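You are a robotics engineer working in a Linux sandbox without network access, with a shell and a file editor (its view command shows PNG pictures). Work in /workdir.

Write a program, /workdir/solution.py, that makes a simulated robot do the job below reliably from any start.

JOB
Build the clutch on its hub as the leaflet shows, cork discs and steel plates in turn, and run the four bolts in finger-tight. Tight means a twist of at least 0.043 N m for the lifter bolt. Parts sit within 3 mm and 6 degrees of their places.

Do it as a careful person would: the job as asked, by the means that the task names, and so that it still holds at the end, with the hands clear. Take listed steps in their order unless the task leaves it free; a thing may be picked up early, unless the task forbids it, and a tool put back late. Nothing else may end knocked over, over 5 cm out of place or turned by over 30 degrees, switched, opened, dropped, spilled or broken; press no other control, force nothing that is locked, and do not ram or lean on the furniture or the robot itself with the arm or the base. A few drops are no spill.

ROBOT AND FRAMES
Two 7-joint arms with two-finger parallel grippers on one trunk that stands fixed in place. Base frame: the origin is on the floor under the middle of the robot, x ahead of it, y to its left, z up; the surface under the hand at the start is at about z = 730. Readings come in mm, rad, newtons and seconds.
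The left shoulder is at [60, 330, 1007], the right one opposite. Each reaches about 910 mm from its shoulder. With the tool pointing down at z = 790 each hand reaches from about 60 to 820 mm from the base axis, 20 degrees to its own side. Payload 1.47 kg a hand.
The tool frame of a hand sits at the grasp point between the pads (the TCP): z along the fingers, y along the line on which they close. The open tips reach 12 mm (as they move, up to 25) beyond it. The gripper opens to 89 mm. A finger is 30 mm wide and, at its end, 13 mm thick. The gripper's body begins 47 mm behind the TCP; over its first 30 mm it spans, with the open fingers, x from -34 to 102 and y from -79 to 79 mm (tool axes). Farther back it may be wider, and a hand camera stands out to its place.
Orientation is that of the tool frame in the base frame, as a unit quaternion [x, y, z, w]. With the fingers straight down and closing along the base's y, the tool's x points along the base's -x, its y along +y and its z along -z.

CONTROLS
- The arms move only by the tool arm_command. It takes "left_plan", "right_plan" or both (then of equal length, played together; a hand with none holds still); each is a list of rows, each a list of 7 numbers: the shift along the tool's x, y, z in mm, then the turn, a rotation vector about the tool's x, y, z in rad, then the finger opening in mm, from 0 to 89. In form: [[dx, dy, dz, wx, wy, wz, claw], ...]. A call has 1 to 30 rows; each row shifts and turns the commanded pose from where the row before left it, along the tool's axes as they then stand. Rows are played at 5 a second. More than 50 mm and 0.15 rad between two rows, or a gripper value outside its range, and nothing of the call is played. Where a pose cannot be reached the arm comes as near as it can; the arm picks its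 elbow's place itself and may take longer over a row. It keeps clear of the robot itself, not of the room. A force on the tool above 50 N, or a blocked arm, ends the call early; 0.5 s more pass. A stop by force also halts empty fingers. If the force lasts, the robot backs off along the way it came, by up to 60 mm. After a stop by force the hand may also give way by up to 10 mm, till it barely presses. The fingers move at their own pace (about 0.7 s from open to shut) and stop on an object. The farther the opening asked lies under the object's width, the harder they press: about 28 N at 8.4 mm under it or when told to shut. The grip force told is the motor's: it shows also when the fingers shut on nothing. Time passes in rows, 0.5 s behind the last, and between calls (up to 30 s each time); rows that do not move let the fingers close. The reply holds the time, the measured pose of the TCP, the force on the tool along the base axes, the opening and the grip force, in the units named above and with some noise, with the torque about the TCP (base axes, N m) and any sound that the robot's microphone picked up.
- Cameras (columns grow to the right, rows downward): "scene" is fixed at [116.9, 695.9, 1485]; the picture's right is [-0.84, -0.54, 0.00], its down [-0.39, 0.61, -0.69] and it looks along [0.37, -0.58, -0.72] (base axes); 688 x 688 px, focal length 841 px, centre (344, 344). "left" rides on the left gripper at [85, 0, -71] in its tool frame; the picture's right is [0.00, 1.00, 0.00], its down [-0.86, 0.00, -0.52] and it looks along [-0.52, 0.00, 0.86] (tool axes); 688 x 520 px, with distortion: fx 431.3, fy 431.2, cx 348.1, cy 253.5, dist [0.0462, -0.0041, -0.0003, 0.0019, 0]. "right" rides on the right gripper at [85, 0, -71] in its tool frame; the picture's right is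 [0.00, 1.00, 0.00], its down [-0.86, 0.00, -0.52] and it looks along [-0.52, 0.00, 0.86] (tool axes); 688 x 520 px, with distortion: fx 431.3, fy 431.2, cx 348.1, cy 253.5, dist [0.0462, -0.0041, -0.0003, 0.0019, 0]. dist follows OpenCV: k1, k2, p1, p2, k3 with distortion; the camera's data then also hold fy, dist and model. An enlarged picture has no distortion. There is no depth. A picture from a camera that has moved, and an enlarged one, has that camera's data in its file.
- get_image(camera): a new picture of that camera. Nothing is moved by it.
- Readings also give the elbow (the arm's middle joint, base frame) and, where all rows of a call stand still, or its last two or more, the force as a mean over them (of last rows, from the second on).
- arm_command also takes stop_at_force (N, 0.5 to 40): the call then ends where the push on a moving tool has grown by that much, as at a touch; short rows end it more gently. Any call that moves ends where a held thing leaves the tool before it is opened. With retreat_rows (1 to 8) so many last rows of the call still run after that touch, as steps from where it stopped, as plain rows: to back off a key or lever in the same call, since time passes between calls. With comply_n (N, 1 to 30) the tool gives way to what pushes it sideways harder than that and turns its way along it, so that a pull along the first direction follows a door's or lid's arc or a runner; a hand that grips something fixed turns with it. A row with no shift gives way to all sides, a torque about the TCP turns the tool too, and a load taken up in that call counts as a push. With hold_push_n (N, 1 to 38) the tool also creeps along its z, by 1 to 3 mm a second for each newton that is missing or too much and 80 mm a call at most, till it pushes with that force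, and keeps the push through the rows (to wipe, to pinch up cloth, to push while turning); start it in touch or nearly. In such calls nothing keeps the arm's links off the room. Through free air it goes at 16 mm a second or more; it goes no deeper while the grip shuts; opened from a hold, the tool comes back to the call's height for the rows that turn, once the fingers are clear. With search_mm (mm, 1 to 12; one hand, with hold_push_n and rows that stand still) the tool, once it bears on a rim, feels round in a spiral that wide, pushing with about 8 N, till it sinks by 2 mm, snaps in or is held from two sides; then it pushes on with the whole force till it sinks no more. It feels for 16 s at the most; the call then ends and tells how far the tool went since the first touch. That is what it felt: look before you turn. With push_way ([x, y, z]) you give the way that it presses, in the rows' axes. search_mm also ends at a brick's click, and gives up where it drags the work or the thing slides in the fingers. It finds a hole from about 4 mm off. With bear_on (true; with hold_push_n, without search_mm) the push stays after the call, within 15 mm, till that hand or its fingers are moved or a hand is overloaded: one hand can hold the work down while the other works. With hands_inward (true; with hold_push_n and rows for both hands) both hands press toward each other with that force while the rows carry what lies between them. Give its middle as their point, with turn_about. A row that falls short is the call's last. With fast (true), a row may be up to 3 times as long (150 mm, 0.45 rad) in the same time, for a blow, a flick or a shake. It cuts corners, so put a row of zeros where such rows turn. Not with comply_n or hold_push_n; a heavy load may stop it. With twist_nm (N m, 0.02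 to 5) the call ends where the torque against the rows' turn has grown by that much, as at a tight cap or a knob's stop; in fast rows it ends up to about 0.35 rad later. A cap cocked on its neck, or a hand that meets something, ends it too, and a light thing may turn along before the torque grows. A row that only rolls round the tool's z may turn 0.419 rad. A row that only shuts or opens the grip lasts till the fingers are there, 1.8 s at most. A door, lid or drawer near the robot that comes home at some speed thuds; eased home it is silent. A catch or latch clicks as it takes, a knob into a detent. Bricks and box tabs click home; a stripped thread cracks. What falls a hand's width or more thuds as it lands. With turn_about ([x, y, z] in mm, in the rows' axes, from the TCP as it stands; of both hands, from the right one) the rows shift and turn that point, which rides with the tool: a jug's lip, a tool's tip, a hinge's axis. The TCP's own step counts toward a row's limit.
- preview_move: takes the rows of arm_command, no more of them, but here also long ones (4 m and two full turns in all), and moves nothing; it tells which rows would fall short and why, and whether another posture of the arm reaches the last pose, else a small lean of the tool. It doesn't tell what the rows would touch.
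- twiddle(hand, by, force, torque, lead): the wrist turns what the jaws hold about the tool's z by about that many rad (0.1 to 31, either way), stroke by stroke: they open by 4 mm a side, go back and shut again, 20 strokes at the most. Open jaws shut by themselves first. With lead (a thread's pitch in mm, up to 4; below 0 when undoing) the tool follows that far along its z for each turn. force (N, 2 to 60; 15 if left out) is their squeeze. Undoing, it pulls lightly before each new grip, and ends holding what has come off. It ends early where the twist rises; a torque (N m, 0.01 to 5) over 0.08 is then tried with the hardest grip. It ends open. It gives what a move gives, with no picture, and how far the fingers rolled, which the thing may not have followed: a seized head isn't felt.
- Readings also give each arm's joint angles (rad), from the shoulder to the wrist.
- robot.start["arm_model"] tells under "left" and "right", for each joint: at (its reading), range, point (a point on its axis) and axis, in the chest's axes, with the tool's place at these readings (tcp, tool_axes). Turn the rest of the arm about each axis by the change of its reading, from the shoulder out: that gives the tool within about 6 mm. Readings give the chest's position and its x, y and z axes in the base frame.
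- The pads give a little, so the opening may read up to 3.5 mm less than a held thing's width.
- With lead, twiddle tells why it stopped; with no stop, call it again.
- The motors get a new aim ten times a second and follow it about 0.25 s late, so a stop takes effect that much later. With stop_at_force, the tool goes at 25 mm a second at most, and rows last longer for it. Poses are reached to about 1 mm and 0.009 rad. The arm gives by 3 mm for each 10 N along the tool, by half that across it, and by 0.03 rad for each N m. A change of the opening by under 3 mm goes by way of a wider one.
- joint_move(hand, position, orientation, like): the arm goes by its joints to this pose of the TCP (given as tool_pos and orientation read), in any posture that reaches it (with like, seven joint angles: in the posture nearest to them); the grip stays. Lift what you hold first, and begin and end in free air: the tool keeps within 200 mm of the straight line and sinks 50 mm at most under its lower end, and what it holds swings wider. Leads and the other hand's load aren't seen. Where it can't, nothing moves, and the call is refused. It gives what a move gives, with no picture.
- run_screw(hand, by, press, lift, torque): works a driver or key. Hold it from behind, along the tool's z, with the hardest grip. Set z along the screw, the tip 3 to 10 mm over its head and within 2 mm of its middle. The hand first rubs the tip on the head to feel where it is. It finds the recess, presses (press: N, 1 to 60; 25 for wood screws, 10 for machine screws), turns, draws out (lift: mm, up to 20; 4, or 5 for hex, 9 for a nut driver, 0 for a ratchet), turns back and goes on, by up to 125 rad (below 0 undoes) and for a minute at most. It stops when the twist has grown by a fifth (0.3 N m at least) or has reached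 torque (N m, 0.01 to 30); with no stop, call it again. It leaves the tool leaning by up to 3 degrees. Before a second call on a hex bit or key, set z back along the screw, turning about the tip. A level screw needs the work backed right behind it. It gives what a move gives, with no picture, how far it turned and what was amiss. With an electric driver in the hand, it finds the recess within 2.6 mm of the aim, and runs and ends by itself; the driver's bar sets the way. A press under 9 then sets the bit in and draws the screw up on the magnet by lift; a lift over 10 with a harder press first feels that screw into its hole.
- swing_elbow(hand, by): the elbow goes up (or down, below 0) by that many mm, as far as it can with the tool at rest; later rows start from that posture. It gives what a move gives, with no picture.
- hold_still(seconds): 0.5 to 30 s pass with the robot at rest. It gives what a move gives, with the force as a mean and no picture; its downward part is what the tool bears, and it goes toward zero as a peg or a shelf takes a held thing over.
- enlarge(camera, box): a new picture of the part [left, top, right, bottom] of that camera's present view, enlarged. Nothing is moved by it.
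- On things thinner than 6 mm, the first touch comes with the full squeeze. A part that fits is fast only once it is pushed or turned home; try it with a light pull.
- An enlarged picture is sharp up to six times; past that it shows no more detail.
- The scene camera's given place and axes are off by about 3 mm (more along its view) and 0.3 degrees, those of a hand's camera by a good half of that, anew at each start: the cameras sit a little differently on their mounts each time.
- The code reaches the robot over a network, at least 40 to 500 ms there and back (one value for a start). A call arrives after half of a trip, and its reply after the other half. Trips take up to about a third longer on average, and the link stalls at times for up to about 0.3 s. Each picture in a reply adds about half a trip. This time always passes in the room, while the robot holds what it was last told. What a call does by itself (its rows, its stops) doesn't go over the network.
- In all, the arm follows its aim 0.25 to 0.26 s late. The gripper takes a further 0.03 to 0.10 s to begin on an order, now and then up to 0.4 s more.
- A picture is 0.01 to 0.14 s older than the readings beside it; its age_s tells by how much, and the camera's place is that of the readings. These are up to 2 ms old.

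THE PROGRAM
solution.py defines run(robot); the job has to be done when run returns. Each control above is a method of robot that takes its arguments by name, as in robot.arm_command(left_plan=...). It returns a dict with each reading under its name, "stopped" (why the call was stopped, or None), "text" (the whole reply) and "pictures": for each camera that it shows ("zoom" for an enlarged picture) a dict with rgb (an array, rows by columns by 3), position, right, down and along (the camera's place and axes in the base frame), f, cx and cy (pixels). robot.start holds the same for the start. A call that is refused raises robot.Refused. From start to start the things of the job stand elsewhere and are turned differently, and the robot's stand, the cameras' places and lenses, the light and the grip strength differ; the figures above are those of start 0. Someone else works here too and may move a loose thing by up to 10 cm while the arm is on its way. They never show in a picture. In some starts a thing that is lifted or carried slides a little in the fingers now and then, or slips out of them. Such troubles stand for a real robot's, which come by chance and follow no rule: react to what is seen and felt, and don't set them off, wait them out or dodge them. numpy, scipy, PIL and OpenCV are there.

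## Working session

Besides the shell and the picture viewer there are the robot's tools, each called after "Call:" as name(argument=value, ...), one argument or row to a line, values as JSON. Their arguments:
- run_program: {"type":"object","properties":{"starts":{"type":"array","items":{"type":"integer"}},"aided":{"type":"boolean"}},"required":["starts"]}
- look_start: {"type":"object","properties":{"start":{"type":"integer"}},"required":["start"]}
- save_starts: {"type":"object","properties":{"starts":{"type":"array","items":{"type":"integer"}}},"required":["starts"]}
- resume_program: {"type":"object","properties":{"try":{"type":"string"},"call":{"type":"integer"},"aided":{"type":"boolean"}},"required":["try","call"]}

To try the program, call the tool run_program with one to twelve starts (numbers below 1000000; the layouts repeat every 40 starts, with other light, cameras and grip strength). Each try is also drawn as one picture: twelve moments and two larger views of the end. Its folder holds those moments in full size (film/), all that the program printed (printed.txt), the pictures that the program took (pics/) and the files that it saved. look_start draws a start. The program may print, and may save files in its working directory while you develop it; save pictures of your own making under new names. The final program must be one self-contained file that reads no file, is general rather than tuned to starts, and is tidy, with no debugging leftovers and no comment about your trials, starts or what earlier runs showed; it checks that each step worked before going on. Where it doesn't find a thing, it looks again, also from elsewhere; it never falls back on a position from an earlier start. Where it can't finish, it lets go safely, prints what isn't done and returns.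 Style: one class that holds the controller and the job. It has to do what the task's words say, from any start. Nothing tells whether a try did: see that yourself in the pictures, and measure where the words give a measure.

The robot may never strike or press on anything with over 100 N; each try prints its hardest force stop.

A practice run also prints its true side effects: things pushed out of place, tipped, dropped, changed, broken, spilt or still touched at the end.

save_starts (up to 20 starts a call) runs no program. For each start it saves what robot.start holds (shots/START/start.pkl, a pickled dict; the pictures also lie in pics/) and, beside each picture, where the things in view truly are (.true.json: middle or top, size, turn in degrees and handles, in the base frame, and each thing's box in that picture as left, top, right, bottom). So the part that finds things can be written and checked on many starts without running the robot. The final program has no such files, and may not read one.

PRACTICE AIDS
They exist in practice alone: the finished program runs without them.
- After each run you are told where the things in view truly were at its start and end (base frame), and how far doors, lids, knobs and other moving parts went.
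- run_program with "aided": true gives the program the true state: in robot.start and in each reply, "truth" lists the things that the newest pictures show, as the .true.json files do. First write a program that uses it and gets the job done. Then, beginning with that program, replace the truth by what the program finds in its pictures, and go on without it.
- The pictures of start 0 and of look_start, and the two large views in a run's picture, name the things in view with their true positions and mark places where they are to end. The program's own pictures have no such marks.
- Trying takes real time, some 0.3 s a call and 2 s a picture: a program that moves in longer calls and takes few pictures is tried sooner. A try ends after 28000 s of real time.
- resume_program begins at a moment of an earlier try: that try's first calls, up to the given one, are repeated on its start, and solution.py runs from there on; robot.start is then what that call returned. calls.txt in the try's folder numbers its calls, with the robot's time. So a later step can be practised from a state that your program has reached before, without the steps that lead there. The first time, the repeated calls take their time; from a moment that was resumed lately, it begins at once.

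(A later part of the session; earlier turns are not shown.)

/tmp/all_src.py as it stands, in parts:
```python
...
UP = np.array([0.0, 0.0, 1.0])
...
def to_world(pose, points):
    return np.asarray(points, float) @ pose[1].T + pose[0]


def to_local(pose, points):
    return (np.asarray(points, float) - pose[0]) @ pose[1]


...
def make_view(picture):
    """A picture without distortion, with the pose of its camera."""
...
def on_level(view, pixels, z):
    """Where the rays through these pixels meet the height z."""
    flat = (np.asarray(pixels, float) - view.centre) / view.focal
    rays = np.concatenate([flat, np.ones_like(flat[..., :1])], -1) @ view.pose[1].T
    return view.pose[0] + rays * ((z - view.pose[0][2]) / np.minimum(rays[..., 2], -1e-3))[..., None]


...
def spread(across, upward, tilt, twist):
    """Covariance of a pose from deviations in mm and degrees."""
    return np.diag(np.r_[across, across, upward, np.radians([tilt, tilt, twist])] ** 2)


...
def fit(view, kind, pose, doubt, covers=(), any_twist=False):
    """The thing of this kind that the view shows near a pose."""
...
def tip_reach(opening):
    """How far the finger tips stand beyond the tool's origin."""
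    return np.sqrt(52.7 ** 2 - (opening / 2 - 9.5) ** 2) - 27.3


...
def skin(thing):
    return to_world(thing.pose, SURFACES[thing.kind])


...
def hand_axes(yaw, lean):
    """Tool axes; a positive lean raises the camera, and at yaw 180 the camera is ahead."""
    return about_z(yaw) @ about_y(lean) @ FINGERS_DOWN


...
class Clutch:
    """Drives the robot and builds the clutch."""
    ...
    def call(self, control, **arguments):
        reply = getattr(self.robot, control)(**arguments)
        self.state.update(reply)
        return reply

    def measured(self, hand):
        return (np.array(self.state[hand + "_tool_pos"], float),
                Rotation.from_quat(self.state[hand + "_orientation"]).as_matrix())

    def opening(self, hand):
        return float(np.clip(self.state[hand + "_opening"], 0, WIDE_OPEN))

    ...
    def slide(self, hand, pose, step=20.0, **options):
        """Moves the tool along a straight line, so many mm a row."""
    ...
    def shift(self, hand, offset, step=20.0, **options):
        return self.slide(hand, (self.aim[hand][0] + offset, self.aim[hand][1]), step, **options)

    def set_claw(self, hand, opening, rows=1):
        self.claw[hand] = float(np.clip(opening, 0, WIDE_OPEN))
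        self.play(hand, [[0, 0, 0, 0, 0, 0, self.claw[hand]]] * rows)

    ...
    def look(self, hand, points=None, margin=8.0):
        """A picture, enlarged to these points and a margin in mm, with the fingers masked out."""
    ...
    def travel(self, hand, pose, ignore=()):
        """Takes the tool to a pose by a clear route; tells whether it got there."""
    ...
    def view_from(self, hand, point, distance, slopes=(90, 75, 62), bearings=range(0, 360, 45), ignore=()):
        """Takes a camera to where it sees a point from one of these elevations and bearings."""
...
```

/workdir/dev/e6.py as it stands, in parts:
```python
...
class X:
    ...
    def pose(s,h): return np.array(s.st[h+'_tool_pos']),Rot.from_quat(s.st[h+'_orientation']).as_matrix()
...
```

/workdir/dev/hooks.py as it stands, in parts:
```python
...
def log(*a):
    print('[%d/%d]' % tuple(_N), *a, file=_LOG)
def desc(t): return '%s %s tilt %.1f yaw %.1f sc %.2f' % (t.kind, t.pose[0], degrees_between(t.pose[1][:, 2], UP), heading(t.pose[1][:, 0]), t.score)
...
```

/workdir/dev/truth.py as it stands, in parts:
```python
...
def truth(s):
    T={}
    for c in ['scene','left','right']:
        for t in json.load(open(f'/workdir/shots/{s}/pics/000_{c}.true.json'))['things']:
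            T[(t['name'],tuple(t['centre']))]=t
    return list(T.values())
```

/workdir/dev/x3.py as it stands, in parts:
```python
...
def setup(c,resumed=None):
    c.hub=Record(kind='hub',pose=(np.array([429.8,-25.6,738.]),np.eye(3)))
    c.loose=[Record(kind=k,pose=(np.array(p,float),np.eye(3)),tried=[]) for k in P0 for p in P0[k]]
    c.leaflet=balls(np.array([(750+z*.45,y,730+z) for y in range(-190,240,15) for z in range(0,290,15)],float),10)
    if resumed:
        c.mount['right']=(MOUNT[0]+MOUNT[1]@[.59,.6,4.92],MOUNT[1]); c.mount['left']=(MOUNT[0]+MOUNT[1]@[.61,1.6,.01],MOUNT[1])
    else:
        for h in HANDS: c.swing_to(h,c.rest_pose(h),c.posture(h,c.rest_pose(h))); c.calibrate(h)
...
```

```bash
cd /workdir; cat src/n_travel.py src/p_handle.py
```

```text
    # ---------------------------------------------------------------- travel

    def joints(self, hand):
        return np.array(self.state[hand + "_joint angles"], float)

    def obstacles(self, hand, ignore=()):
        """All that a hand must keep clear of, the other arm included."""
        other = HANDS[1 - HANDS.index(hand)]
        points, _, tool = arm_chain(self.arms[other], self.joints(other))
        others_hand = to_world(tool, [(0, 0, -20), (0, -35, -70), (0, 35, -70), (55, 0, -80), (0, 0, -140)])
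        things = [thing for thing in [self.hub, *self.built, *self.loose]
                  if thing is not None and not any(thing is item for item in ignore)]
        return np.vstack([balls(skin(thing), 0) for thing in things]
                         + [self.leaflet, arm_balls(points) + [0, 0, 0, 20], balls(others_hand, 70)])

    def room(self, pose, obstacles, opening, shut=None):
        """The least clearance of a hand at this pose; its body needs more than its fingers."""
        boxes = hand_boxes(opening, shut)
        local = to_local(pose, obstacles[:, :3])
        near = norm(local - [20, 0, -120]) < 200 + obstacles[:, 3]
        corners = to_world(pose, box_corners(boxes))
        gaps = np.minimum(box_gaps(boxes, local[near], obstacles[near, 3]),
                          corners[..., 1].min(1) - self.bench_edge + 14)
        return min(gaps[:4].min(), gaps[4:6].min() - 2, gaps[6:].min() - 5, corners[4:, :, 2].min() - RIB_TOP - 4)

    def arm_room(self, hand, angles, obstacles):
        points, ways, _ = arm_chain(self.arms[hand], angles)
        links = arm_balls(points)
        gap = min(ball_gap(links, obstacles[obstacles[:, 2] > TABLE + 45]), links[:, 2].min() - TABLE - 85)
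        if hand == "right":
            gap = min(gap, forearm_edge(points, ways) - self.bench_edge + 5, links[:, 1].min() - 50 - self.bench_edge)
        return gap

    def strain(self, hand, pose, obstacles):
        """How awkward a pose is for an arm, or None where the arm cannot take it."""
        angles = self.posture(hand, pose)
        if angles is None or self.arm_room(hand, angles, obstacles) < 0:
            return None
        return (max(0, abs(angles[6]) - 1.6) + max(0, abs(angles[4]) - 1.0) + 8 * max(0, 0.4 - abs(angles[5]))
                + 4 * max(0, 1.0 - angles[3]) + 3 * max(0, angles[3] - 2.7) + 2 * abs(angles[2]))

    def load_points(self, hand, pose):
        load = self.load[hand]
        return to_world(compose(pose, load.held), SURFACES[load.kind][::5]) if load else np.zeros((0, 3))

    def lowest(self, hand, pose):
        corners = to_world(pose, box_corners(hand_boxes(self.opening(hand)))).reshape(-1, 3)
        return np.vstack([corners, self.load_points(hand, pose)])[:, 2].min()

    def lifted(self, hand, pose):
        return pose[0] + UP * max(0, CRUISE - self.lowest(hand, pose)), pose[1]

    def path_is_clear(self, hand, start, end, obstacles):
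        """Whether a move by the joints draws away from all that is near and meets nothing."""
        first, last = (arm_chain(self.arms[hand], angles)[2] for angles in (start, end))
        change = change_between(first, last)
        upright = norm(change[:2]) < 8 and norm(change[3:]) < 0.1 and abs(end - start).max() < 0.6
        length = max(norm(change[:3]) + 100 * norm(change[3:]), 150 * abs(end - start).max())
        shares = np.linspace(0, 1, int(length / 18) + 3)
        rooms, heights = [], []
        for share in shares:
            angles = start + share * (end - start)
            pose = arm_chain(self.arms[hand], angles)[2]
            carried = self.load_points(hand, pose)
            gaps = [self.room(pose, obstacles, self.opening(hand)), self.arm_room(hand, angles, obstacles) + 12]
            if len(carried):
                near = obstacles[norm(obstacles[:, :3] - carried.mean(0)) < 80 + obstacles[:, 3]]
                gaps += [ball_gap(balls(carried, 0), near), carried[:, 1].min() - self.bench_edge + 14]
            rooms.append(min(gaps))
            heights.append(self.lowest(hand, pose))

        def keeps(values, enough, slope):
            ramps = np.minimum(values[0] + slope * length * shares, values[-1] + slope * length * (1 - shares))
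            return (values >= np.minimum(enough, ramps - 2)).all()

        if upright:
            return keeps(rooms, 2, 0)
        return keeps(rooms, 10, 0.1) and keeps(heights, TABLE + 50, 0.6)

    def rest_pose(self, hand):
        return np.array([430, 330 if hand == "left" else self.bench_edge + 170, 960.0]), hand_axes(180, 0)

    def travel(self, hand, pose, ignore=()):
        """Takes the tool to a pose by a clear route; tells whether it got there."""
        obstacles = self.obstacles(hand, ignore)
        high, over, rest = self.lifted(hand, self.aim[hand]), self.lifted(hand, pose), self.rest_pose(hand)
        halfway = ((high[0] + over[0]) / 2 + [-40, 0, 80], rest[1])
        for route in ([pose], [over, pose], [high, pose], [high, over, pose], [high, halfway, over, pose],
                      [high, rest, over, pose]):
            stops = [self.aim[hand]] + route
            route = [b for a, b in zip(stops, route) if b is pose or norm(change_between(a, b)) > 1e-3]
            postures = [self.joints(hand)] + [self.posture(hand, stop) for stop in route]
            if all(angles is not None for angles in postures) and all(
                    self.path_is_clear(hand, a, b, obstacles) for a, b in zip(postures, postures[1:])):
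                log('travel', hand, len(route), pose[0], np.degrees(postures[-1]).round())  #D
                if all(self.swing_to(hand, stop, angles) for stop, angles in zip(route, postures[1:])):
                    return True
                break
        log('NO TRAVEL', hand, pose[0], pose[1][:, 2], pose[1][:, 0])  #D
        return False

    def rest(self, hand):
        pose = self.rest_pose(hand)
        if norm(self.aim[hand][0] - pose[0]) > 10 and not self.travel(hand, pose):
            self.shift(hand, self.lifted(hand, self.aim[hand])[0] - self.aim[hand][0] + 20 * UP, stop_at_force=15)
            self.travel(hand, pose)

    def make_way_for(self, hand):
        self.rest(HANDS[1 - HANDS.index(hand)])

    def hands_for(self, point):
        return HANDS if point[1] > 0 else HANDS[::-1]

    def view_from(self, hand, point, distance, slopes=(90, 75, 62), bearings=range(0, 360, 45), ignore=()):
        """Takes a camera to where it sees a point from one of these elevations and bearings."""
        self.make_way_for(hand)
        obstacles, choices = self.obstacles(hand, ignore), []
        for (rank, slope), bearing in product(enumerate(slopes), bearings):
            eye = point + distance * (spoke(float(bearing)) * np.cos(np.radians(slope)) + UP * np.sin(np.radians(slope)))
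            for roll in range(0, 360, 30) if slope < 89 or bearing == bearings[0] else ():
                camera = swing(-UP, point - eye) @ about_z(roll) @ about_x(180 - 9)
                pose = compose((eye, camera), inverse(self.mount[hand]))
                if degrees_between(pose[1][:, 2], -UP) < 78 and self.lowest(hand, pose) > TABLE + 45:
                    strain = self.strain(hand, pose, obstacles)
                    if strain is not None:
                        away = abs(self.posture(hand, pose) - self.joints(hand)).max()
                        choices.append((strain + 2.5 * rank + 0.5 * away, pose))
        poses = (pose for _, pose in sorted(choices, key=itemgetter(0))
                 if self.room(pose, obstacles, self.opening(hand)) > 12)
        return any(self.travel(hand, pose) for pose in islice(poses, 4))

    # ------------------------------------------------------------ picking up

    def covers_of(self, thing):
        return [other for other in [self.hub, *self.built] if other is not thing]

    def see_again(self, hand, thing, doubt):
        """Fits a thing anew where it is thought to be; tells whether it is there."""
        view = self.look(hand, skin(thing), 5)
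        found = fit(view, thing.kind, thing.pose, doubt, self.covers_of(thing))
        log('  again', desc(found), 'moved', change_between(thing.pose, found.pose)[:3])  #D
        if found.score > 0.4:
            thing.pose = found.pose
        return found.score > 0.4

    def grip_choices(self, hand, thing):
        """The grips that this hand can take on a thing, best first."""
        obstacles, choices = self.obstacles(hand, [thing]), []
        for grip in grips_on(thing):
            pose = compose(thing.pose, grip.local)
            strain = self.strain(hand, pose, obstacles)
            room = -1 if strain is None else self.room(pose, obstacles, grip.opening, grip.width)
            if room > -0.3:
                again = sum(norm(to_world(thing.pose, grip.point) - tried) < 15 for tried in thing.tried)
                choices.append((grip.cost + strain + 1.2 * max(0, 4 - room) + 4 * again, grip, pose, room))
        for cost, grip, pose, room in sorted(choices, key=itemgetter(0)):
            above = [(pose[0] + HOVER * grip.way + z * UP, pose[1]) for z in (0, 25, 60, 100)]
            if all(self.room(stop, obstacles, grip.opening) > min(room, 2) - 0.5
                   and self.strain(hand, stop, obstacles) is not None for stop in above):
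                log('grip', hand, thing.kind, 'cost %.1f room %.1f' % (cost, room), 'at', to_world(thing.pose, grip.point), 'below', grip.below, 'width', grip.width, 'z', pose[1][:, 2], 'of', len(choices))  #D
                yield grip

    def close_in(self, hand, thing, grip):
        """Brings the open fingers round a thing; tells whether they are where they should be."""
        for _ in range(3):
            before, goal = self.push(hand), compose(thing.pose, grip.local)
            free = self.slide(hand, (goal[0] + grip.floored * UP, goal[1]), 3, stop_at_force=8)
            if grip.floored or not free:
                self.press(hand, 3, -grip.way)
            bears = self.push(hand) - before > 1.7
            if not self.see_again(hand, thing, spread(1, 1, 1, 1)):
                return False
            miss = to_world(self.tool(hand), to_local(grip.local, grip.point)) - to_world(thing.pose, grip.point)
            depth, aside = grip.below - miss @ grip.way, abs(miss @ goal[1][:, 1])
            log('  close in', miss, 'depth %.1f of %.1f aside %.1f' % (depth, grip.below, aside), 'push %.1f' % (self.push(hand) - before))  #D
            if aside < 2.5 and depth > grip.least and (bears or depth < grip.below + 1.4):
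                return True
            if bears and aside < 2.5:
                return False
            self.shift(hand, 4 * grip.way)
        return False

    def push(self, hand):
        return self.state[hand + "_force"][2]

    def holds(self, hand):
        load = self.load[hand]
        return load is not None and self.opening(hand) > load.width - 2.2

    def see_load(self, hand, doubt, also=()):
        """Measures where the held thing sits in the hand; gives the picture, or None if it is not seen."""
        load = self.load[hand]
        guess = Record(kind=load.kind, pose=compose(self.tool(hand), load.held))
        view = self.look(hand, np.vstack([skin(guess), *also]), 3)
        found = fit(view, load.kind, guess.pose, doubt)
        log('  load sc %.2f' % found.score, 'slid', change_between(load.held, compose(inverse(view.tool), found.pose)) * [1, 1, 1, 57, 57, 57], 'opening', self.opening(hand), self.state[hand + '_finger_force'])  #D
        if found.score < 0.4:
            return None
        load.held = compose(inverse(view.tool), found.pose)
        return view

    def lift_off(self, hand):
        """Raises the held thing, first drawing it out from under the hub's flange."""
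        points = to_local(self.hub.pose, self.load_points(hand, self.aim[hand]))
        under = (norm(points[:, :2]) < FLANGE + 4) & (points[:, 2] < FLANGE_TOP)
        if under.any():
            self.shift(hand, UP * np.clip(FLANGE_TOP - 7 - points[under, 2].max(), 1, 12), 3)
            way = unit(points.mean(0) * [1, 1, 0]) @ self.hub.pose[1].T
            self.shift(hand, way * (FLANGE + 7 - norm(points[:, :2]).min()), 4, stop_at_force=10)
        self.shift(hand, 26 * UP, 5)

    def pick_up(self, hand, thing, grip):
        """One go at picking a thing up; tells whether it is in the hand."""
        self.set_claw(hand, grip.opening)
        pose = compose(thing.pose, grip.local)
        thing.tried.append(to_world(thing.pose, grip.point))
        if not self.travel(hand, (pose[0] + HOVER * grip.way, pose[1])):
            return False
        if self.see_again(hand, thing, spread(2, 1.5, 2, 2)) and self.close_in(hand, thing, grip):
            held = compose(inverse(self.tool(hand)), thing.pose)
            self.set_claw(hand, grip.claw, 2)
            log('  shut', self.opening(hand), self.state[hand + '_finger_force'], self.state[hand + '_force'])  #D
            self.load[hand] = Record(kind=thing.kind, held=held, width=grip.width)
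            if self.holds(hand):
                self.lift_off(hand)
            if self.holds(hand) and self.see_load(hand, spread(1.5, 1.5, 3, 3)):
                self.load[hand].width = self.opening(hand)
                self.loose = [other for other in self.loose if other is not thing]
                return True
            self.let_go(hand, grip.opening)
        self.shift(hand, 20 * grip.way)
        return False

    def let_go(self, hand, opening):
        self.load[hand] = None
        self.set_claw(hand, opening, 2)

    # ---------------------------------------------------------------- fitting

    def tool_for(self, hand, place, height):
        """The tool's pose that holds the load over its place on the hub, at a height."""
        goal = compose(self.hub.pose, (np.r_[place[0][:2], height], place[1]))
        return compose(goal, inverse(self.load[hand].held))

    def turns_for(self, hand, place, mouth):
        """The ways to turn the load over its place, best first, each with the height it can go down to."""
        load, obstacles, choices = self.load[hand], self.obstacles(hand), []
        heights = np.arange(mouth + 6, max(place[0][2], mouth - 12), -0.5)
        for angle in range(0, 360, SHAPES[load.kind].period if load.kind not in SLIM else 15):
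            turned = (place[0], place[1] @ about_z(angle))
            strains = [self.strain(hand, self.tool_for(hand, turned, mouth + rise), obstacles) for rise in (0, 50)]
            if None in strains:
                continue
            clear = bisect(heights, False, key=lambda z: self.room(self.tool_for(hand, turned, z), obstacles,
                                                                   load.width + 7, load.width) < 0.8)
            if clear:
                depth = heights[clear - 1]
                away = abs(self.posture(hand, self.tool_for(hand, turned, mouth)) - self.joints(hand)).max()
                choices.append((max(strains) + 0.4 * away + 0.25 * depth + max(0, depth - mouth + 6), turned, depth))
        log('turns', [(round(float(c[0]), 1), round(float(c[2]), 1)) for c in sorted(choices, key=itemgetter(0))[:4]])  #D
        return [choice[1:] for choice in sorted(choices, key=itemgetter(0))]

    def hub_in(self, view, part):
        """The hub's pose as this view shows it, from whatever lies nearest to the part's place."""
        if part.kind in RINGS:
            return fit(view, "hub", self.hub.pose, spread(1.2, 0.8, 0.3, 0.3), [part, *self.built])
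        if part.kind in ("gold", "spring"):
            return fit(view, "posts", self.hub.pose, spread(1.2, 0.5, 0.05, 0.3))
        mark = next(thing for thing in self.built if thing.kind == ("gold" if part.kind == "star" else "star"))
        covers = [thing for thing in (part, *self.built) if thing.kind == part.kind]
        found = fit(view, mark.kind, mark.pose, spread(1.2, 0.5, 0.5, 0.5), covers)
        return Record(pose=(self.hub.pose[0] + found.pose[0] - mark.pose[0], self.hub.pose[1]), score=found.score)

    def line_up(self, hand, place, height, tolerance, tries=6):
        """Brings the load over its place until the picture shows it within the tolerance."""
        load, goal = self.load[hand], (np.r_[place[0][:2], height], place[1])
        posts = to_world(self.hub.pose, [(*post, POST_TOP) for post in POSTS])
        offsets = [np.zeros(3)]
        for attempt in range(tries):
            pose = self.tool_for(hand, place, height)
            self.slide(hand, (pose[0] + np.mean(offsets[-3:], 0), pose[1]), 3, stop_at_force=6)
            view = self.holds(hand) and self.see_load(hand, spread(0.7, 0.7, 1.5, 1.5), [posts - 7, posts + 7])
            if not view:
                return False
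            part = Record(kind=load.kind, pose=compose(view.tool, load.held))
            hub = self.hub_in(view, part)
            miss = change_between(compose(hub.pose, goal), part.pose)
            log('  miss', miss * [1, 1, 1, 57, 57, 57], 'hub', to_world(hub.pose, goal[0]) - to_world(self.hub.pose, goal[0]), 'sc %.2f' % hub.score, 'F', self.state[hand + '_force'])  #D
            if norm(miss[:2]) < tolerance * (1 + 0.15 * attempt) and norm(miss[3:]) < 0.04:
                return True
            asked = to_world(self.aim[hand], load.held[0]) - to_world(self.hub.pose, goal[0])
            offsets.append((asked - miss[:3]) * [1, 1, 0])
        return norm(miss[:2]) < 2.5 * tolerance

    def sink(self, hand, way_down, enough):
        """Lowers the load onto the posts; tells whether it went down far enough."""
        start = self.tool(hand)[0][2]
        if not self.shift(hand, -way_down * UP, 1.2, stop_at_force=3.5) and start - self.tool(hand)[0][2] < enough:
            self.press(hand, 5, rows=2, search_mm=2.5)
        log('  sank %.1f of %.1f' % (start - self.tool(hand)[0][2], way_down), self.state[hand + '_force'])  #D
        return start - self.tool(hand)[0][2] >= enough

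    def put_on(self, hand, place):
        """Sets the load onto the hub and lets it go there; tells whether it came to that."""
        kind = self.load[hand].kind
        mouth = DRUM_TOP if kind in RINGS else POST_TOP
        over = {"cork": 0.7, "steel": 0.7, "bolt": 5}.get(kind, 2)
        for turned, depth in self.turns_for(hand, place, mouth)[:4]:
            height = max(depth, mouth + over)
            if self.travel(hand, self.tool_for(hand, turned, height + 14)):
                break
        else:
            return False
        for _ in range(3):
            if not self.line_up(hand, turned, height, 0.9 if kind in RINGS else 0.7):
                return False
            if kind in RINGS or self.sink(hand, height - depth, height - max(depth + 1, mouth - 2.5)):
                return True
            self.shift(hand, 6 * UP, 3)
        return False

    def centre_on(self, hand, bolt):
        """Sets the open fingers round the head of a bolt in its post; gives the height of the bolt's tip."""
        for _ in range(5):
            view = self.look(hand, to_world(self.hub.pose, [(*post, POST_TOP + 6) for post in POSTS]), 12)
            hub = self.hub_in(view, bolt)
            seat = to_local(self.hub.pose, bolt.pose[0])
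            found = fit(view, "bolt", (to_world(hub.pose, seat), bolt.pose[1]), spread(0.5, 2, 3, 3), any_twist=True)
            height = to_local(hub.pose, found.pose[0])[2]
            log('  centre', desc(found), to_local(hub.pose, found.pose[0]), 'hub sc %.2f' % hub.score)  #D
            if min(found.score, hub.score) < 0.4:
                return None
            bolt.pose = (to_world(self.hub.pose, [*seat[:2], height]), found.pose[1])
            miss = to_world(hub.pose, [*seat[:2], height + 16]) - to_world(view.tool, tip_reach(10) * UP)
            log('    miss', miss, self.state[hand + '_force'])  #D
            if norm(miss[:2]) < 0.8 and abs(miss[2]) < 0.8:
                break
            self.shift(hand, miss * (0.8 if norm(miss) < 4 else 0.95), 2, stop_at_force=6)
        return height

    def run_in(self, hand, bolt):
        """Turns a bolt with the fingers until it is down on its post and tight; tells whether it is."""
        self.set_claw(hand, 18)
        obstacles, over = self.obstacles(hand), bolt.pose[0] + (tip_reach(10) + 26) * UP
        poses = [(over, hand_axes(yaw, 0)) for yaw in range(0, 360, 30)]
        poses = [pose for pose in poses if self.strain(hand, pose, obstacles) is not None]
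        poses.sort(key=lambda pose: self.strain(hand, pose, obstacles) + norm(change_between(self.aim[hand], pose)[3:]))
        if not any(self.travel(hand, pose) for pose in poses[:3]):
            return False
        stuck = False
        for _ in range(8):
            height = self.centre_on(hand, bolt)
            if height is None or stuck and height < BOLT_SEAT + 1.2:
                break
            reply = self.call("twiddle", hand=hand, by=31, force=15, torque=0.12, lead=1.0)
            self.aim[hand], self.claw[hand] = self.measured(hand), self.opening(hand)
            stuck = "twist" in (reply["stopped"] or "") and reply["fingers rolled"] < 0.3
        self.shift(hand, 25 * UP)
        return stuck and height is not None and height < BOLT_SEAT + 1.2
```

```bash
cd /workdir; cat dev/build.py dev/hooks.py dev/lib.py dev/show.py dev/x3.py dev/x4.py dev/x5.py dev/fake.py dev/t9.py dev/t2.py dev/truth.py dev/mont.py; ls runs | head -80; df -h . | tail -1
```

```text
import glob,sys,re
src=''.join(open(f).read() for f in sorted(glob.glob('/workdir/src/*.py')))
if sys.argv[1:]==['final']:
    src=''.join(l for l in src.splitlines(True) if not l.rstrip().endswith('#D'))
else:
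    src+=open('/workdir/dev/hooks.py').read()
    for a in sys.argv[1:]:
        if ':' in a: src=src.replace('RESUME = None','RESUME = (%r, %s)'%tuple(a.split(':')))
        else: src+='\n\n'+open(f'/workdir/dev/{a}.py').read()
open('/workdir/solution.py','w').write(src); compile(src,'solution.py','exec'); print(len(src.splitlines()),'lines')


# ---- development hooks (not part of the final program)
import pickle as _pk, os as _os, time as _time
np.set_printoptions(precision=2, suppress=True, linewidth=200, legacy='1.25')
_LOG = open('log.txt', 'a', buffering=1) if _os.path.basename(_os.getcwd()) not in ('dev', 'workdir') else None
_N = [0, 0]
RESUME = None
def log(*a):
    print('[%d/%d]' % tuple(_N), *a, file=_LOG)
def desc(t): return '%s %s tilt %.1f yaw %.1f sc %.2f' % (t.kind, t.pose[0], degrees_between(t.pose[1][:, 2], UP), heading(t.pose[1][:, 0]), t.score)
def _hook():
    call, picture, init = Clutch.call, Clutch.picture, Clutch.__init__
    last = [None]
    def call2(self, control, **k):
        self._q = {h: self.joints(h) for h in HANDS}
        if last[0] not in (None, 'enlarge'):
            with open('states.pk', 'ab') as f: _pk.dump((_N[0], _pk.dumps({a: b for a, b in self.__dict__.items() if a not in ('robot', 'state', 'views')})), f)
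        r = call(self, control, **k); _N[0] += 1; last[0] = control
        if r.get('stopped'): log(control, 'STOP', r['stopped'].split(';')[0].split('(the readings')[0][:110].replace('the force on the tool changed by as much as was asked', 'touch'))
        for key in r:
            if 'sound' in key or 'heard' in key: log('SOUND', r[key])
        if control == 'joint_move':
            q = np.array(r[k['hand'] + '_joint angles'])
            if abs(q - k['like']).max() > 0.3: log('JOINTS DIFFER', np.degrees(q).round(), 'asked', np.degrees(k['like']).round(), r[k['hand'] + '_tool_pos'], r[k['hand'] + '_elbow'])
        if control == 'twiddle' or 'search_mm' in k: log(' | '.join(l for l in r['text'].split('\n') if not l.startswith(('left', 'right', 'chest', 't:')))[:420])
        return r
    def picture2(self, hand, box=(0, 0, *FRAME)):
        v = picture(self, hand, box); _N[1] += 1
        d = dict(png=cv2.imencode('.jpg', v.rgb[..., ::-1], [1, 97, cv2.IMWRITE_JPEG_SAMPLING_FACTOR, cv2.IMWRITE_JPEG_SAMPLING_FACTOR_444])[1], pose=v.pose, tool=v.tool, focal=v.focal, centre=v.centre, hand=hand, opening=self.opening(hand), n=tuple(_N), aim=self.aim[hand], measured=self.measured(hand), q=self.state[hand + '_joint angles'], truth=self.state.get('truth'))
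        with open('views.pk', 'ab') as f: _pk.dump(d, f)
        return v
    def init2(self, robot):
        if 'arm_model' not in robot.start: robot.start['arm_model'] = _pk.load(open('/workdir/runs/007_start0/arm.pkl', 'rb'))
        extra = 'chest position' not in robot.start
        if extra: robot.start.update(robot.hold_still(seconds=.5))
        init(self, robot)
        if RESUME:
            _N[0] = RESUME[1] + extra; path = '/workdir/runs/%s/states.pk' % RESUME[0]
            if _os.path.exists(path):
                with open(path, 'rb') as f:
                    while True:
                        try: n, d = _pk.load(f)
                        except EOFError: break
                        if n <= RESUME[1]: keep = d
                    self.__dict__.update(_pk.loads(keep))
                for h in HANDS:
                    if norm(self.aim[h][0] - self.measured(h)[0]) > 3: self.aim[h] = self.measured(h)
    Clutch.call, Clutch.picture, Clutch.__init__ = call2, picture2, init2
_hook()
import glob,pickle,sys,os,time,json
sys.path.insert(0,'/workdir/dev')
from mont import mont
_src=''.join(open(_f).read() for _f in sorted(glob.glob('/workdir/src/*.py'))); open('/tmp/all_src.py','w').write(_src); exec(compile(_src,'/tmp/all_src.py','exec'),globals())
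np.set_printoptions(precision=2,suppress=True,linewidth=200)
def oldviews(run,tag):
    L=pickle.load(open(f'/workdir/runs/{run}/log.pkl','rb'))
    return [make_view(l['pics']['zoom']) for l in L if l['name']=='enlarge' and l['tag']==tag]
def draw(view,things,im=None,sc=1,col=(0,255,0),covers=()):
    im=cv2.resize(view.rgb[...,::-1].copy(),None,fx=sc,fy=sc,interpolation=cv2.INTER_CUBIC) if im is None else im
    for t in things:
        P,T=outline(view,t.kind,t.pose,covers)
        for u in (project(view,P)+.5)*sc-.5: cv2.circle(im,(int(u[0]*16),int(u[1]*16)),14,col,-1,cv2.LINE_AA,4)
    return im
def desc(t): return '%s %s tilt %.1f yaw %.1f sc %.2f'%(t.kind,t.pose[0],degrees_between(t.pose[1][:,2],UP),heading(t.pose[1][:,0]),t.score)
def pklviews(run,tag=None):
    out=[]
    for c in pickle.load(open(f'/workdir/runs/{run}/views.pkl','rb')):
        if tag is None or c['tag']==tag:
            c['rgb']=cv2.imdecode(c['png'],1)[...,::-1]; v=make_view(c); v.raw=c; out.append(v)
    return out
def runviews(run,idx=None):
    out={}; f=open(glob.glob(f'/workdir/runs/{run}*/views.pk')[0] if not os.path.exists(f'/workdir/runs/{run}') else f'/workdir/runs/{run}/views.pk','rb')
    while 1:
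        try: d=pickle.load(f)
        except EOFError: break
        if idx is not None and d['n'][1] not in idx: continue
        rgb=np.ascontiguousarray(cv2.imdecode(d.pop('png'),1)[...,::-1]); v=Record(rgb=rgb,blurred={},free=np.ones(rgb.shape[:2],np.uint8),**d)
        for block in hand_boxes(min(v.opening,89))[:6]:
            c=project(v,to_world(v.tool,box_corners(block+[[-.5],[.5]]))); cv2.fillConvexPoly(v.free,cv2.convexHull(np.rint(c).astype(np.int32)),0)
        out[d['n'][1]]=v
    return out
def show(run,idx,cols=4,w=480,out='/workdir/view/a.png'):
    V=runviews(run,idx); ims=[]
    for i,v in V.items():
        im=v.rgb[...,::-1].copy(); cv2.putText(im,'%d (%d)'%(i,v.n[0]),(8,30),0,1,(0,255,255),2); ims.append(im)
    mont(ims,cols,out,w)
def log(*a): print(*a)
from lib import *
idx=None if sys.argv[2]=='all' else [k for p in sys.argv[2].split(',') for k in (range(int(p.split('-')[0]),int(p.split('-')[1])+1) if '-' in p else [int(p)])]
show(sys.argv[1],idx,int(sys.argv[3]) if len(sys.argv)>3 else 4,int(sys.argv[4]) if len(sys.argv)>4 else 450)
P0={'cork':[(396,196,743),(503,240,743),(474,383,743),(597,355,740)],'steel':[(563,-309,740),(481,-411,740),(370,-107,737)],'gold':[(418,-262,743)],'star':[(493,38,739)],
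 'spring':[(515,-84,730),(618,57,736),(641,-110,736),(672,117,730)],'bolt':[(332,49,730),(504,-25,730),(709,-281,730),(718,-96,730)]}
def setup(c,resumed=None):
    c.hub=Record(kind='hub',pose=(np.array([429.8,-25.6,738.]),np.eye(3)))
    c.loose=[Record(kind=k,pose=(np.array(p,float),np.eye(3)),tried=[]) for k in P0 for p in P0[k]]
    c.leaflet=balls(np.array([(750+z*.45,y,730+z) for y in range(-190,240,15) for z in range(0,290,15)],float),10)
    if resumed:
        c.mount['right']=(MOUNT[0]+MOUNT[1]@[.59,.6,4.92],MOUNT[1]); c.mount['left']=(MOUNT[0]+MOUNT[1]@[.61,1.6,.01],MOUNT[1])
    else:
        for h in HANDS: c.swing_to(h,c.rest_pose(h),c.posture(h,c.rest_pose(h))); c.calibrate(h)
def getit(c,kind,hand=None):
    t=[t for t in c.loose if t.kind==kind][0]; h=hand or c.hands_for(t.pose[0])[0]
    for k in range(3):
        c.set_claw(h,89); assert c.view_from(h,middle(t),250,ignore=[])
        small=kind in('bolt','spring'); v=c.look(h,skin(t),12); f=max((fit(v,kind,(t.pose[0],R),spread(3,.7 if small else 3,1 if small else 7,3),[c.hub],any_twist=True) for R in [np.eye(3)]+[turn(.3*spoke(a*60.)) for a in range(6) if kind=='star']),key=attrgetter('score')); t.pose=f.pose; log('seen',desc(f))
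        if c.pick_up(h,t,next(c.grip_choices(h,t))): return h
    assert 0
def result(c,h,kind,place):
    c.set_claw(h,89); c.view_from(h,to_world(c.hub.pose,[0,0,50]),220,(62,))
    v=c.look(h,skin(c.hub)[skin(c.hub)[:,2]>755],6); hub=fit(v,'hub',c.hub.pose,spread(1,1,.3,.3),c.built)
    t=max((fit(v,kind,compose(c.hub.pose,(place[0]+UP*z,place[1])),spread(1,3,4,2),[c.hub],any_twist=kind=='spring') for z in(0,6,12,20)),key=lambda t:t.score); log('RESULT',desc(t),to_local(hub.pose,t.pose[0]),'for',place[0])
    c.built.append(Record(kind=kind,pose=compose(c.hub.pose,place if kind!='star' else compose(inverse(hub.pose),t.pose))))
def ring(c,kind,z):
    h=getit(c,kind); place=(np.array([0,0,z]),np.eye(3)); turned,depth=c.turns_for(h,place,DRUM_TOP)[0]; depth=max(depth,DRUM_TOP+.5)
    assert c.travel(h,c.tool_for(h,turned,depth+14))
    ok=c.line_up(h,turned,depth,.9); log('lined',ok,depth)
    c.let_go(h,c.opening(h)+7); c.shift(h,UP*25); result(c,h,kind,place)
STACK=[('cork',26),('steel',29),('cork',31),('steel',34),('cork',36),('steel',39),('cork',41)]
def run(robot):
    c=Clutch(robot); setup(c)
    for kind,z in STACK: ring(c,kind,z)
    h=getit(c,'gold'); place=(np.array([0,0,44.]),np.eye(3)); turned,depth=c.turns_for(h,place,POST_TOP)[0]
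    assert c.travel(h,c.tool_for(h,turned,POST_TOP+14))
    ok=c.line_up(h,turned,POST_TOP+2,.5); log('lined',ok,depth)
def run(robot):
    c=Clutch(robot); h='right'; b=c.built[-1]; c.rest('left'); star=c.built[-2]; c.set_claw(h,16,3)
    u=spoke(21.); B=to_world(c.hub.pose,[*POSTS[0],82.6])
    for yaw,x,y,d in [(111,0,27,2),(111,0,27,5),(111,12,27,2),(111,12,27,5),(111,-12,27,3.5),(201,25,11,3.5),(201,25,18,3.5),(111,0,27,.8)]:
        R=hand_axes(yaw,0); sy=np.sign(-u@R[:,1]); sx=np.sign(-u@R[:,0])
        loc=np.array([x,sy*(y+2),tip_reach(16)-d]) if yaw==111 else np.array([sx*x,y,tip_reach(16)-d])
        p=(B-R@loc,R); c.travel(h,(p[0]+20*UP,R)); c.slide(h,p,4,stop_at_force=5)
        ok=c.shift(h,-u*11,.5,stop_at_force=2)
        r=c.call('hold_still',seconds=1)
        v=c.look(h,skin(star),8); s=fit(v,'star',star.pose,spread(1,1,.3,1),[b]); top=s.pose[0]-star.pose[0]+B
        q=to_local(v.tool,top); log('PROBE',yaw,x,y,d,ok,'bolt top in tool',q[:2],'depth %.1f'%(tip_reach(16)-q[2]),'half %.1f'%(c.opening(h)/2),np.array(r[h+'_mean force'])@R,'sc %.2f'%s.score)
        c.shift(h,u*5); c.shift(h,20*UP)
from lib import *
def fake(start=0):
    S=pickle.load(open(f'/workdir/shots/{start}/start.pkl','rb')); S['arm_model']=pickle.load(open('/workdir/runs/007_start0/arm.pkl','rb')); c=Clutch(Record(start=S,Refused=ValueError))
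    def swing_to(hand,pose,angles):
        c.aim[hand]=pose; c.state[hand+'_joint angles']=angles; c.state[hand+'_tool_pos']=pose[0]; c.state[hand+'_orientation']=Rotation.from_matrix(pose[1]).as_quat(); return True
    def set_claw(hand,o,rows=1): c.state[hand+'_opening']=o; c.claw[hand]=o
    c.swing_to=swing_to; c.set_claw=set_claw; c.calibrate=lambda h:0
    return c
def restore(run,call=None):
    c=fake(); d0=None
    with open(glob.glob(f'/workdir/runs/{run}*/states.pk')[0] if not os.path.exists(f'/workdir/runs/{run}') else f'/workdir/runs/{run}/states.pk','rb') as f:
        while 1:
            try: n,d=pickle.load(f)
            except EOFError: break
            if call is None or n<=call: d0=d
    c.__dict__.update(pickle.loads(d0))
    for h in HANDS:
        q=c.__dict__.get('_q',{}).get(h); q=c.posture(h,c.aim[h]) if q is None else q
        c.swing_to(h,c.aim[h],q); c.state[h+'_opening']=c.load[h].width if c.load[h] else c.claw[h]
    return c
from fake import *
exec(open('x3.py').read())
c=fake(); setup(c)
for t in list(c.loose):
    h=c.hands_for(t.pose[0])[0]; t0=time.time(); c.set_claw(h,89); r=c.view_from(h,middle(t),250); t1=time.time()
    g=next(c.grip_choices(h,t),None); t2=time.time()
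    if g is None: print('NO GRIP',t.kind,t.pose[0]); continue
    c.set_claw(h,g.opening); p=compose(t.pose,g.local); c.travel(h,(p[0]+15*UP,p[1])); c.load[h]=Record(kind=t.kind,held=inverse(g.local),width=g.width)
    c.loose=[o for o in c.loose if o is not t]
    ring_=t.kind in('cork','steel'); place=(np.array([*(POSTS[0] if t.kind in('bolt','spring') else (0,0)),{'gold':44,'spring':47.4,'star':69.4,'bolt':60.4}.get(t.kind,30)]),np.eye(3))
    t3=time.time(); T=c.turns_for(h,place,DRUM_TOP if ring_ else POST_TOP); t4=time.time(); c.travel(h,c.tool_for(h,T[0][0],(DRUM_TOP if ring_ else POST_TOP)+16)); c.load[h]=None; print('   times',r,np.round([t1-t0,t2-t1,t3-t2,t4-t3,time.time()-t4],2))
import pickle,cv2,sys,numpy as np
sys.path.insert(0,'dev')
from meas import *
from mont import mont
ims=[]
for s in sys.argv[1:]:
    V=pickle.load(open(f'runs/012_start{s}/views.pkl','rb'))
    X,Y=np.meshgrid(np.arange(950,180,-1.),np.arange(560,-700,-1.),indexing='ij'); P=np.dstack([X,Y,0*X+738]); best=np.full(X.shape,-9.); M=np.zeros(X.shape+(3,),np.uint8)
    for v in V:
        if v['tag']!='wide': continue
        v['rgb']=cv2.imdecode(v['png'],1); c=Cam(v); uv=c.proj(P).astype(np.float32); im=cv2.remap(c.rgb,uv[...,0],uv[...,1],cv2.INTER_LINEAR)
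        u,w=uv[...,0],uv[...,1]; ok=(u>0)&(u<687)&(w>0)&(w<519)&~((w>315)&(abs(u-348)>150))
        d=c.p-P; sc=np.where(ok,d[...,2]/np.linalg.norm(d,axis=-1),-9); k=sc>best; M[k]=im[k]; best[k]=sc[k]
    cv2.putText(M,s,(10,40),0,1.3,(0,255,255),2); ims.append(M)
mont(ims,2,'view/a.png',1000)
import json
def truth(s):
    T={}
    for c in ['scene','left','right']:
        for t in json.load(open(f'/workdir/shots/{s}/pics/000_{c}.true.json'))['things']:
            T[(t['name'],tuple(t['centre']))]=t
    return list(T.values())
import sys, cv2, numpy as np
def mont(files, cols, out, w=None):
    ims=[cv2.imread(f) if isinstance(f,str) else f for f in files]
    if w: ims=[cv2.resize(i,(w,int(i.shape[0]*w/i.shape[1])),interpolation=cv2.INTER_AREA) for i in ims]
    H=max(i.shape[0] for i in ims); W=max(i.shape[1] for i in ims)
    rows=(len(ims)+cols-1)//cols
    M=np.zeros((rows*H,cols*W,3),np.uint8)
    for k,i in enumerate(ims):
        M[k//cols*H:k//cols*H+i.shape[0],k%cols*W:k%cols*W+i.shape[1]]=i
    cv2.imwrite(out,M)
if __name__=='__main__':
    mont(sys.argv[4:],int(sys.argv[2]),sys.argv[1],int(sys.argv[3]) or None)
003_start0
004_start0
005_start0
006_start0
007_start0
008_start0
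008_start1
008_start2
009_start0
010_start0
010_start20
010_start27
010_start35
011_start0
012_start0
012_start12
012_start15
012_start2
012_start20
012_start21
012_start22
012_start23
012_start3
012_start6
012_start8
012_start9
013_start0
014_start0
015_start0
016_start0
017_start0
018_start0
019_start0
020_start0
021_start0
022_start0
023_start0
024_start0
025_start0
026_start0
027_start0
028_start0
029_start0
030_start0
031_start0
032_start0
033_start0
034_start0
035_start0
036_start0
037_start0
038_start0
039_start0
040_start0
041_start0
042_start0
043_start0
044_start0
045_start0
046_start0
047_start0
/dev/vda        252G  2.8G   79G   4% /
```

View /workdir/start0/pics/000_scene.png

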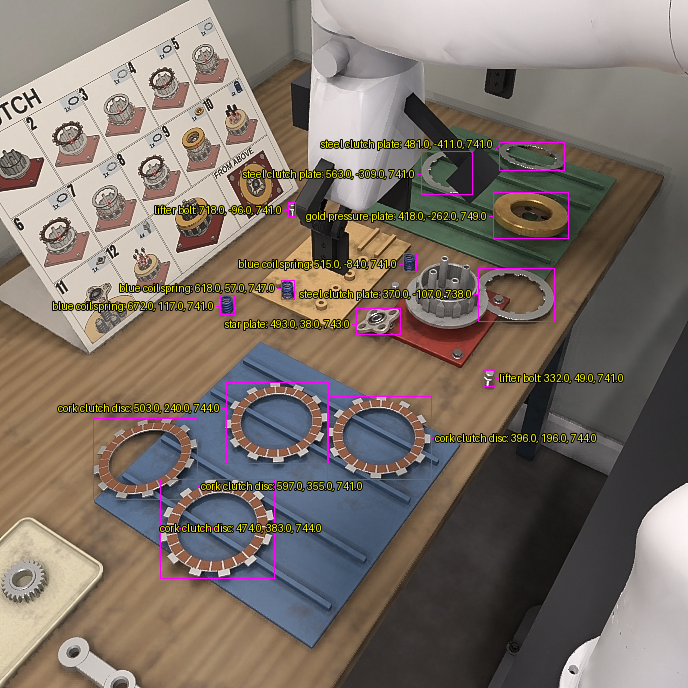

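```bash
cd /workdir/dev; cat > q.py <<'E'
from truth import *
import numpy as np
print(truth(0)[0]); print(sorted({t['name'] for t in truth(0)}))
for s in range(40):
    T=truth(s); hub=[t for t in T if 'hub' in t['name']]
    n=lambda k:sum(k in t['name'] for t in T)
    if not hub: print(s,'nohub',n('spring'),n('bolt')); continue
    h=np.array(hub[0]['centre'])
    print(s,h,n('spring'),n('bolt'),[(t['name'][-6:],(np.array(t['centre'])-h)[:2].round().tolist(),round(float(np.hypot(*(np.array(t['centre'])-h)[:2]))),t['centre'][2]) for t in T if ('spring' in t['name'] or 'bolt' in t['name'] or 'star' in t['name']) and np.hypot(*(np.array(t['centre'])-h)[:2])<72])
E
python3 q.py; ls; cat ../runs/047_start0/log.txt | grep PROBE
```

```text
{'name': 'cork clutch disc', 'centre': [474.0, 383.0, 744.0], 'size': [114.0, 114.0, 3.0], 'yaw': 106.0, 'tilt': 0, 'foot_top_z': [743.0, 746.0]}
['blue coil spring', 'cork clutch disc', 'gold pressure plate', 'lifter bolt', 'star plate', 'steel clutch plate']
0 nohub 4 3
1 nohub 4 3
2 nohub 4 3
3 nohub 4 3
4 nohub 4 3
5 nohub 4 3
6 nohub 3 3
7 nohub 4 3
8 nohub 4 3
9 nohub 4 3
10 nohub 4 3
11 nohub 4 1
12 nohub 4 3
13 nohub 4 3
14 nohub 4 3
15 nohub 4 3
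16 nohub 4 3
17 nohub 4 4
18 nohub 4 3
19 nohub 3 4
20 nohub 4 3
21 nohub 4 3
22 nohub 4 3
23 nohub 4 3
24 nohub 4 3
25 nohub 4 3
26 nohub 4 3
27 nohub 3 4
28 nohub 4 3
29 nohub 4 3
30 nohub 4 3
31 nohub 4 3
32 nohub 3 4
33 nohub 2 4
34 nohub 3 4
35 nohub 4 3
36 nohub 4 3
37 nohub 4 3
38 nohub 4 3
39 nohub 3 4
__pycache__
build.py
e1.py
e2.py
e3.py
e4.py
e5.py
e6.py
e7.py
e8.py
fake.py
hooks.py
lib.py
m_hub.py
m_noise.py
m_parts.py
meas.py
mont.py
noise.pkl
q.py
show.py
t1.py
t2.py
t3.py
t4.py
t5.py
t6.py
t7.py
t8.py
t9.py
truth.py
x1.py
x2.py
x3.py
x4.py
x5.py
xlib.py
[442/1] PROBE 111 0 27 2 False bolt top in tool [-0.96 24.02] depth 1.5 half 8.1 [-0.2  -0.49 -1.69] sc 0.76
[449/2] PROBE 111 0 27 5 False bolt top in tool [-0.98 25.68] depth 4.6 half 8.1 [ 0.12 -0.81 -0.07] sc 0.75
[456/3] PROBE 111 12 27 2 False bolt top in tool [12.27 23.93] depth 1.4 half 8.1 [-0.22 -0.82 -1.97] sc 0.76
[463/4] PROBE 111 12 27 5 False bolt top in tool [11.76 25.64] depth 6.0 half 8.2 [-0.12 -1.44 -0.18] sc 0.78
[470/5] PROBE 111 -12 27 3.5 False bolt top in tool [-12.5   24.84] depth 2.8 half 8.2 [ 0.26 -0.22 -3.48] sc 0.76
[477/6] PROBE 201 25 11 3.5 False bolt top in tool [-20.03  10.59] depth 3.8 half 8.2 [0.1  0.11 0.12] sc 0.69
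[484/7] PROBE 201 25 18 3.5 False bolt top in tool [-20.37  18.03] depth 4.4 half 8.2 [ 0.45 -0.02 -0.15] sc 0.70
[491/8] PROBE 111 0 27 0.8 False bolt top in tool [-0.39 22.55] depth 0.7 half 8.2 [ 0.45  0.   -2.43] sc 0.76
```

```bash
cd /workdir/dev; cat > q.py <<'E'
from lib import *
from truth import *
H={}
for s in range(40):
    S=pickle.load(open(f'/workdir/shots/{s}/start.pkl','rb')); best=None
    v=make_view(S['pictures']['scene']); v.centre=v.centre+0
    im=v.rgb.astype(np.float32); red=(im[...,0]>1.9*im[...,1])&(im[...,0]>1.9*im[...,2])&(im[...,0]>50)
    red=cv2.morphologyEx(red.astype(np.uint8),cv2.MORPH_OPEN,np.ones((4,4)))
    P=on_level(v,np.argwhere(red)[:,::-1],738); P=P[(P[:,0]>240)&(P[:,0]<680)&(P[:,1]<80)&(P[:,1]>-290)]
    if len(P)<50: print(s,'no red'); continue
    g=np.array([np.percentile(P[:,0],1)+58,np.percentile(P[:,1],99)-68,738])
    f=max((fit(v,'hub',(g+[dx,dy,0],np.eye(3)),spread(6,.5,.2,1)) for dx in(-10,0,10) for dy in(-10,0,10)),key=lambda t:t.score)
    h=f.pose[0]; H[s]=h; T=truth(s); n=lambda k:sum(k in t['name'] for t in T)
    print(s,h[:2].round(),'%.2f'%f.score,n('spring'),n('bolt'),[(t['name'][-6:],(np.array(t['centre'])-h)[:2].round().tolist(),round(float(np.hypot(*(np.array(t['centre'])-h)[:2]))),t['centre'][2],t['tilt']) for t in T if ('spring' in t['name'] or 'bolt' in t['name'] or 'star' in t['name']) and np.hypot(*(np.array(t['centre'])-h)[:2])<68])
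pickle.dump(H,open('hubs.pkl','wb'))
E
python3 q.py
```

```text
0 [425. -25.] 0.61 4 3 []
1 no red
2 no red
3 [381. -79.] 0.62 4 3 []
4 [432. -28.] 0.52 4 3 []
5 no red
6 [534. -35.] 0.54 3 3 [('r bolt', [-28.0, -50.0], 58, 749.0, 0)]
7 [473. -75.] 0.58 4 3 [('spring', [27.0, 47.0], 54, 749.0, 0)]
8 [ 385. -126.] 0.64 4 3 [('r bolt', [57.0, 4.0], 58, 740.0, 34)]
9 [428. -20.] 0.55 4 3 [('spring', [19.0, 31.0], 37, 749.0, 0), ('spring', [-20.0, 34.0], 39, 749.0, 0), ('r bolt', [-52.0, -10.0], 53, 749.0, 0)]
10 [383. -97.] 0.56 4 3 [('spring', [-48.0, 11.0], 50, 749.0, 0), ('spring', [10.0, 60.0], 61, 749.0, 0)]
11 [379. -75.] 0.58 4 1 [('spring', [3.0, 37.0], 38, 749.0, 0)]
12 no red
13 [ 432. -135.] 0.59 4 3 [('spring', [-15.0, -25.0], 30, 749.0, 0), ('r bolt', [57.0, -25.0], 62, 749.0, 0)]
14 [ 431. -128.] 0.58 4 3 [('spring', [-44.0, 44.0], 62, 749.0, 0), (' plate', [50.0, -18.0], 54, 742.0, 0)]
15 [431. -13.] 0.61 4 3 []
16 [686. -64.] 0.26 4 3 []
17 [388. -85.] 0.63 4 4 [('spring', [-13.0, 52.0], 54, 749.0, 0)]
18 [389. -82.] 0.61 4 3 []
19 no red
20 [ 328. -122.] 0.59 4 3 [('r bolt', [39.0, -55.0], 67, 749.0, 0)]
21 no red
22 [380. -73.] 0.59 4 3 []
23 [424. -10.] 0.53 4 3 []
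24 [433. -35.] 0.55 4 3 [('spring', [-36.0, -29.0], 46, 749.0, 0)]
25 [ 539. -135.] 0.63 4 3 [('spring', [66.0, -14.0], 67, 741.0, 0)]
26 [330. -26.] 0.53 4 3 []
27 no red
28 [529. -24.] 0.48 4 3 [('r bolt', [-42.0, 1.0], 42, 749.0, 0)]
29 [683. -77.] 0.25 4 3 []
30 [377. -25.] 0.56 4 3 []
31 [ 433. -121.] 0.52 4 3 [('spring', [38.0, 28.0], 47, 749.0, 0), ('spring', [-34.0, 23.0], 41, 749.0, 0)]
32 [ 527. -130.] 0.45 3 4 []
33 [ 719. -274.] 0.24 2 4 []
34 [431. -28.] 0.53 3 4 [('spring', [-30.0, -30.0], 43, 749.0, 0)]
35 [530. -32.] 0.45 4 3 []
36 [377. -73.] 0.52 4 3 []
37 [335. -27.] 0.56 4 3 []
38 [324. -25.] 0.46 4 3 [('r bolt', [-38.0, -13.0], 40, 749.0, 0)]
39 [376. -76.] 0.63 3 4 [('r bolt', [8.0, 43.0], 43, 749.0, 0)]
```

```bash
cd /workdir; cat > dev/x5.py <<'E'
def run(robot):
    c=Clutch(robot); setup(c); h='right'; c.set_claw(h,89); c.view_from(h,to_world(c.hub.pose,[0,0,30]),230,(75,))
    v=c.look(h,skin(c.hub),8); c.hub=fit(v,'hub',c.hub.pose,spread(3,1,.3,1)); log(desc(c.hub))
    c.set_claw(h,16,3)
    for d in (3,6,12,18,25,31):
        R=hand_axes(90,0); p=(to_world(c.hub.pose,[-51.8-8-32,8,26-d+tip_reach(16)]),R)
        if d==3: c.travel(h,(p[0]+40*UP,R))
        c.slide(h,p,4,stop_at_force=5)
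        ok=c.shift(h,np.array([22.,0,0]),.8,stop_at_force=2)
        r=c.call('hold_still',seconds=1); q=to_local(c.hub.pose,to_world(c.measured(h),[0,0,tip_reach(16)]))
        log('PROBE',d,ok,'tip in hub',q,'thick %.1f'%(-q[0]-51.8-c.opening(h)/2),'depth %.1f'%(26-q[2]),np.array(r[h+'_mean force']))
        c.shift(h,np.array([-6.,0,0]))
E
python3 dev/build.py x3 x5
```

```text
1318 lines
```

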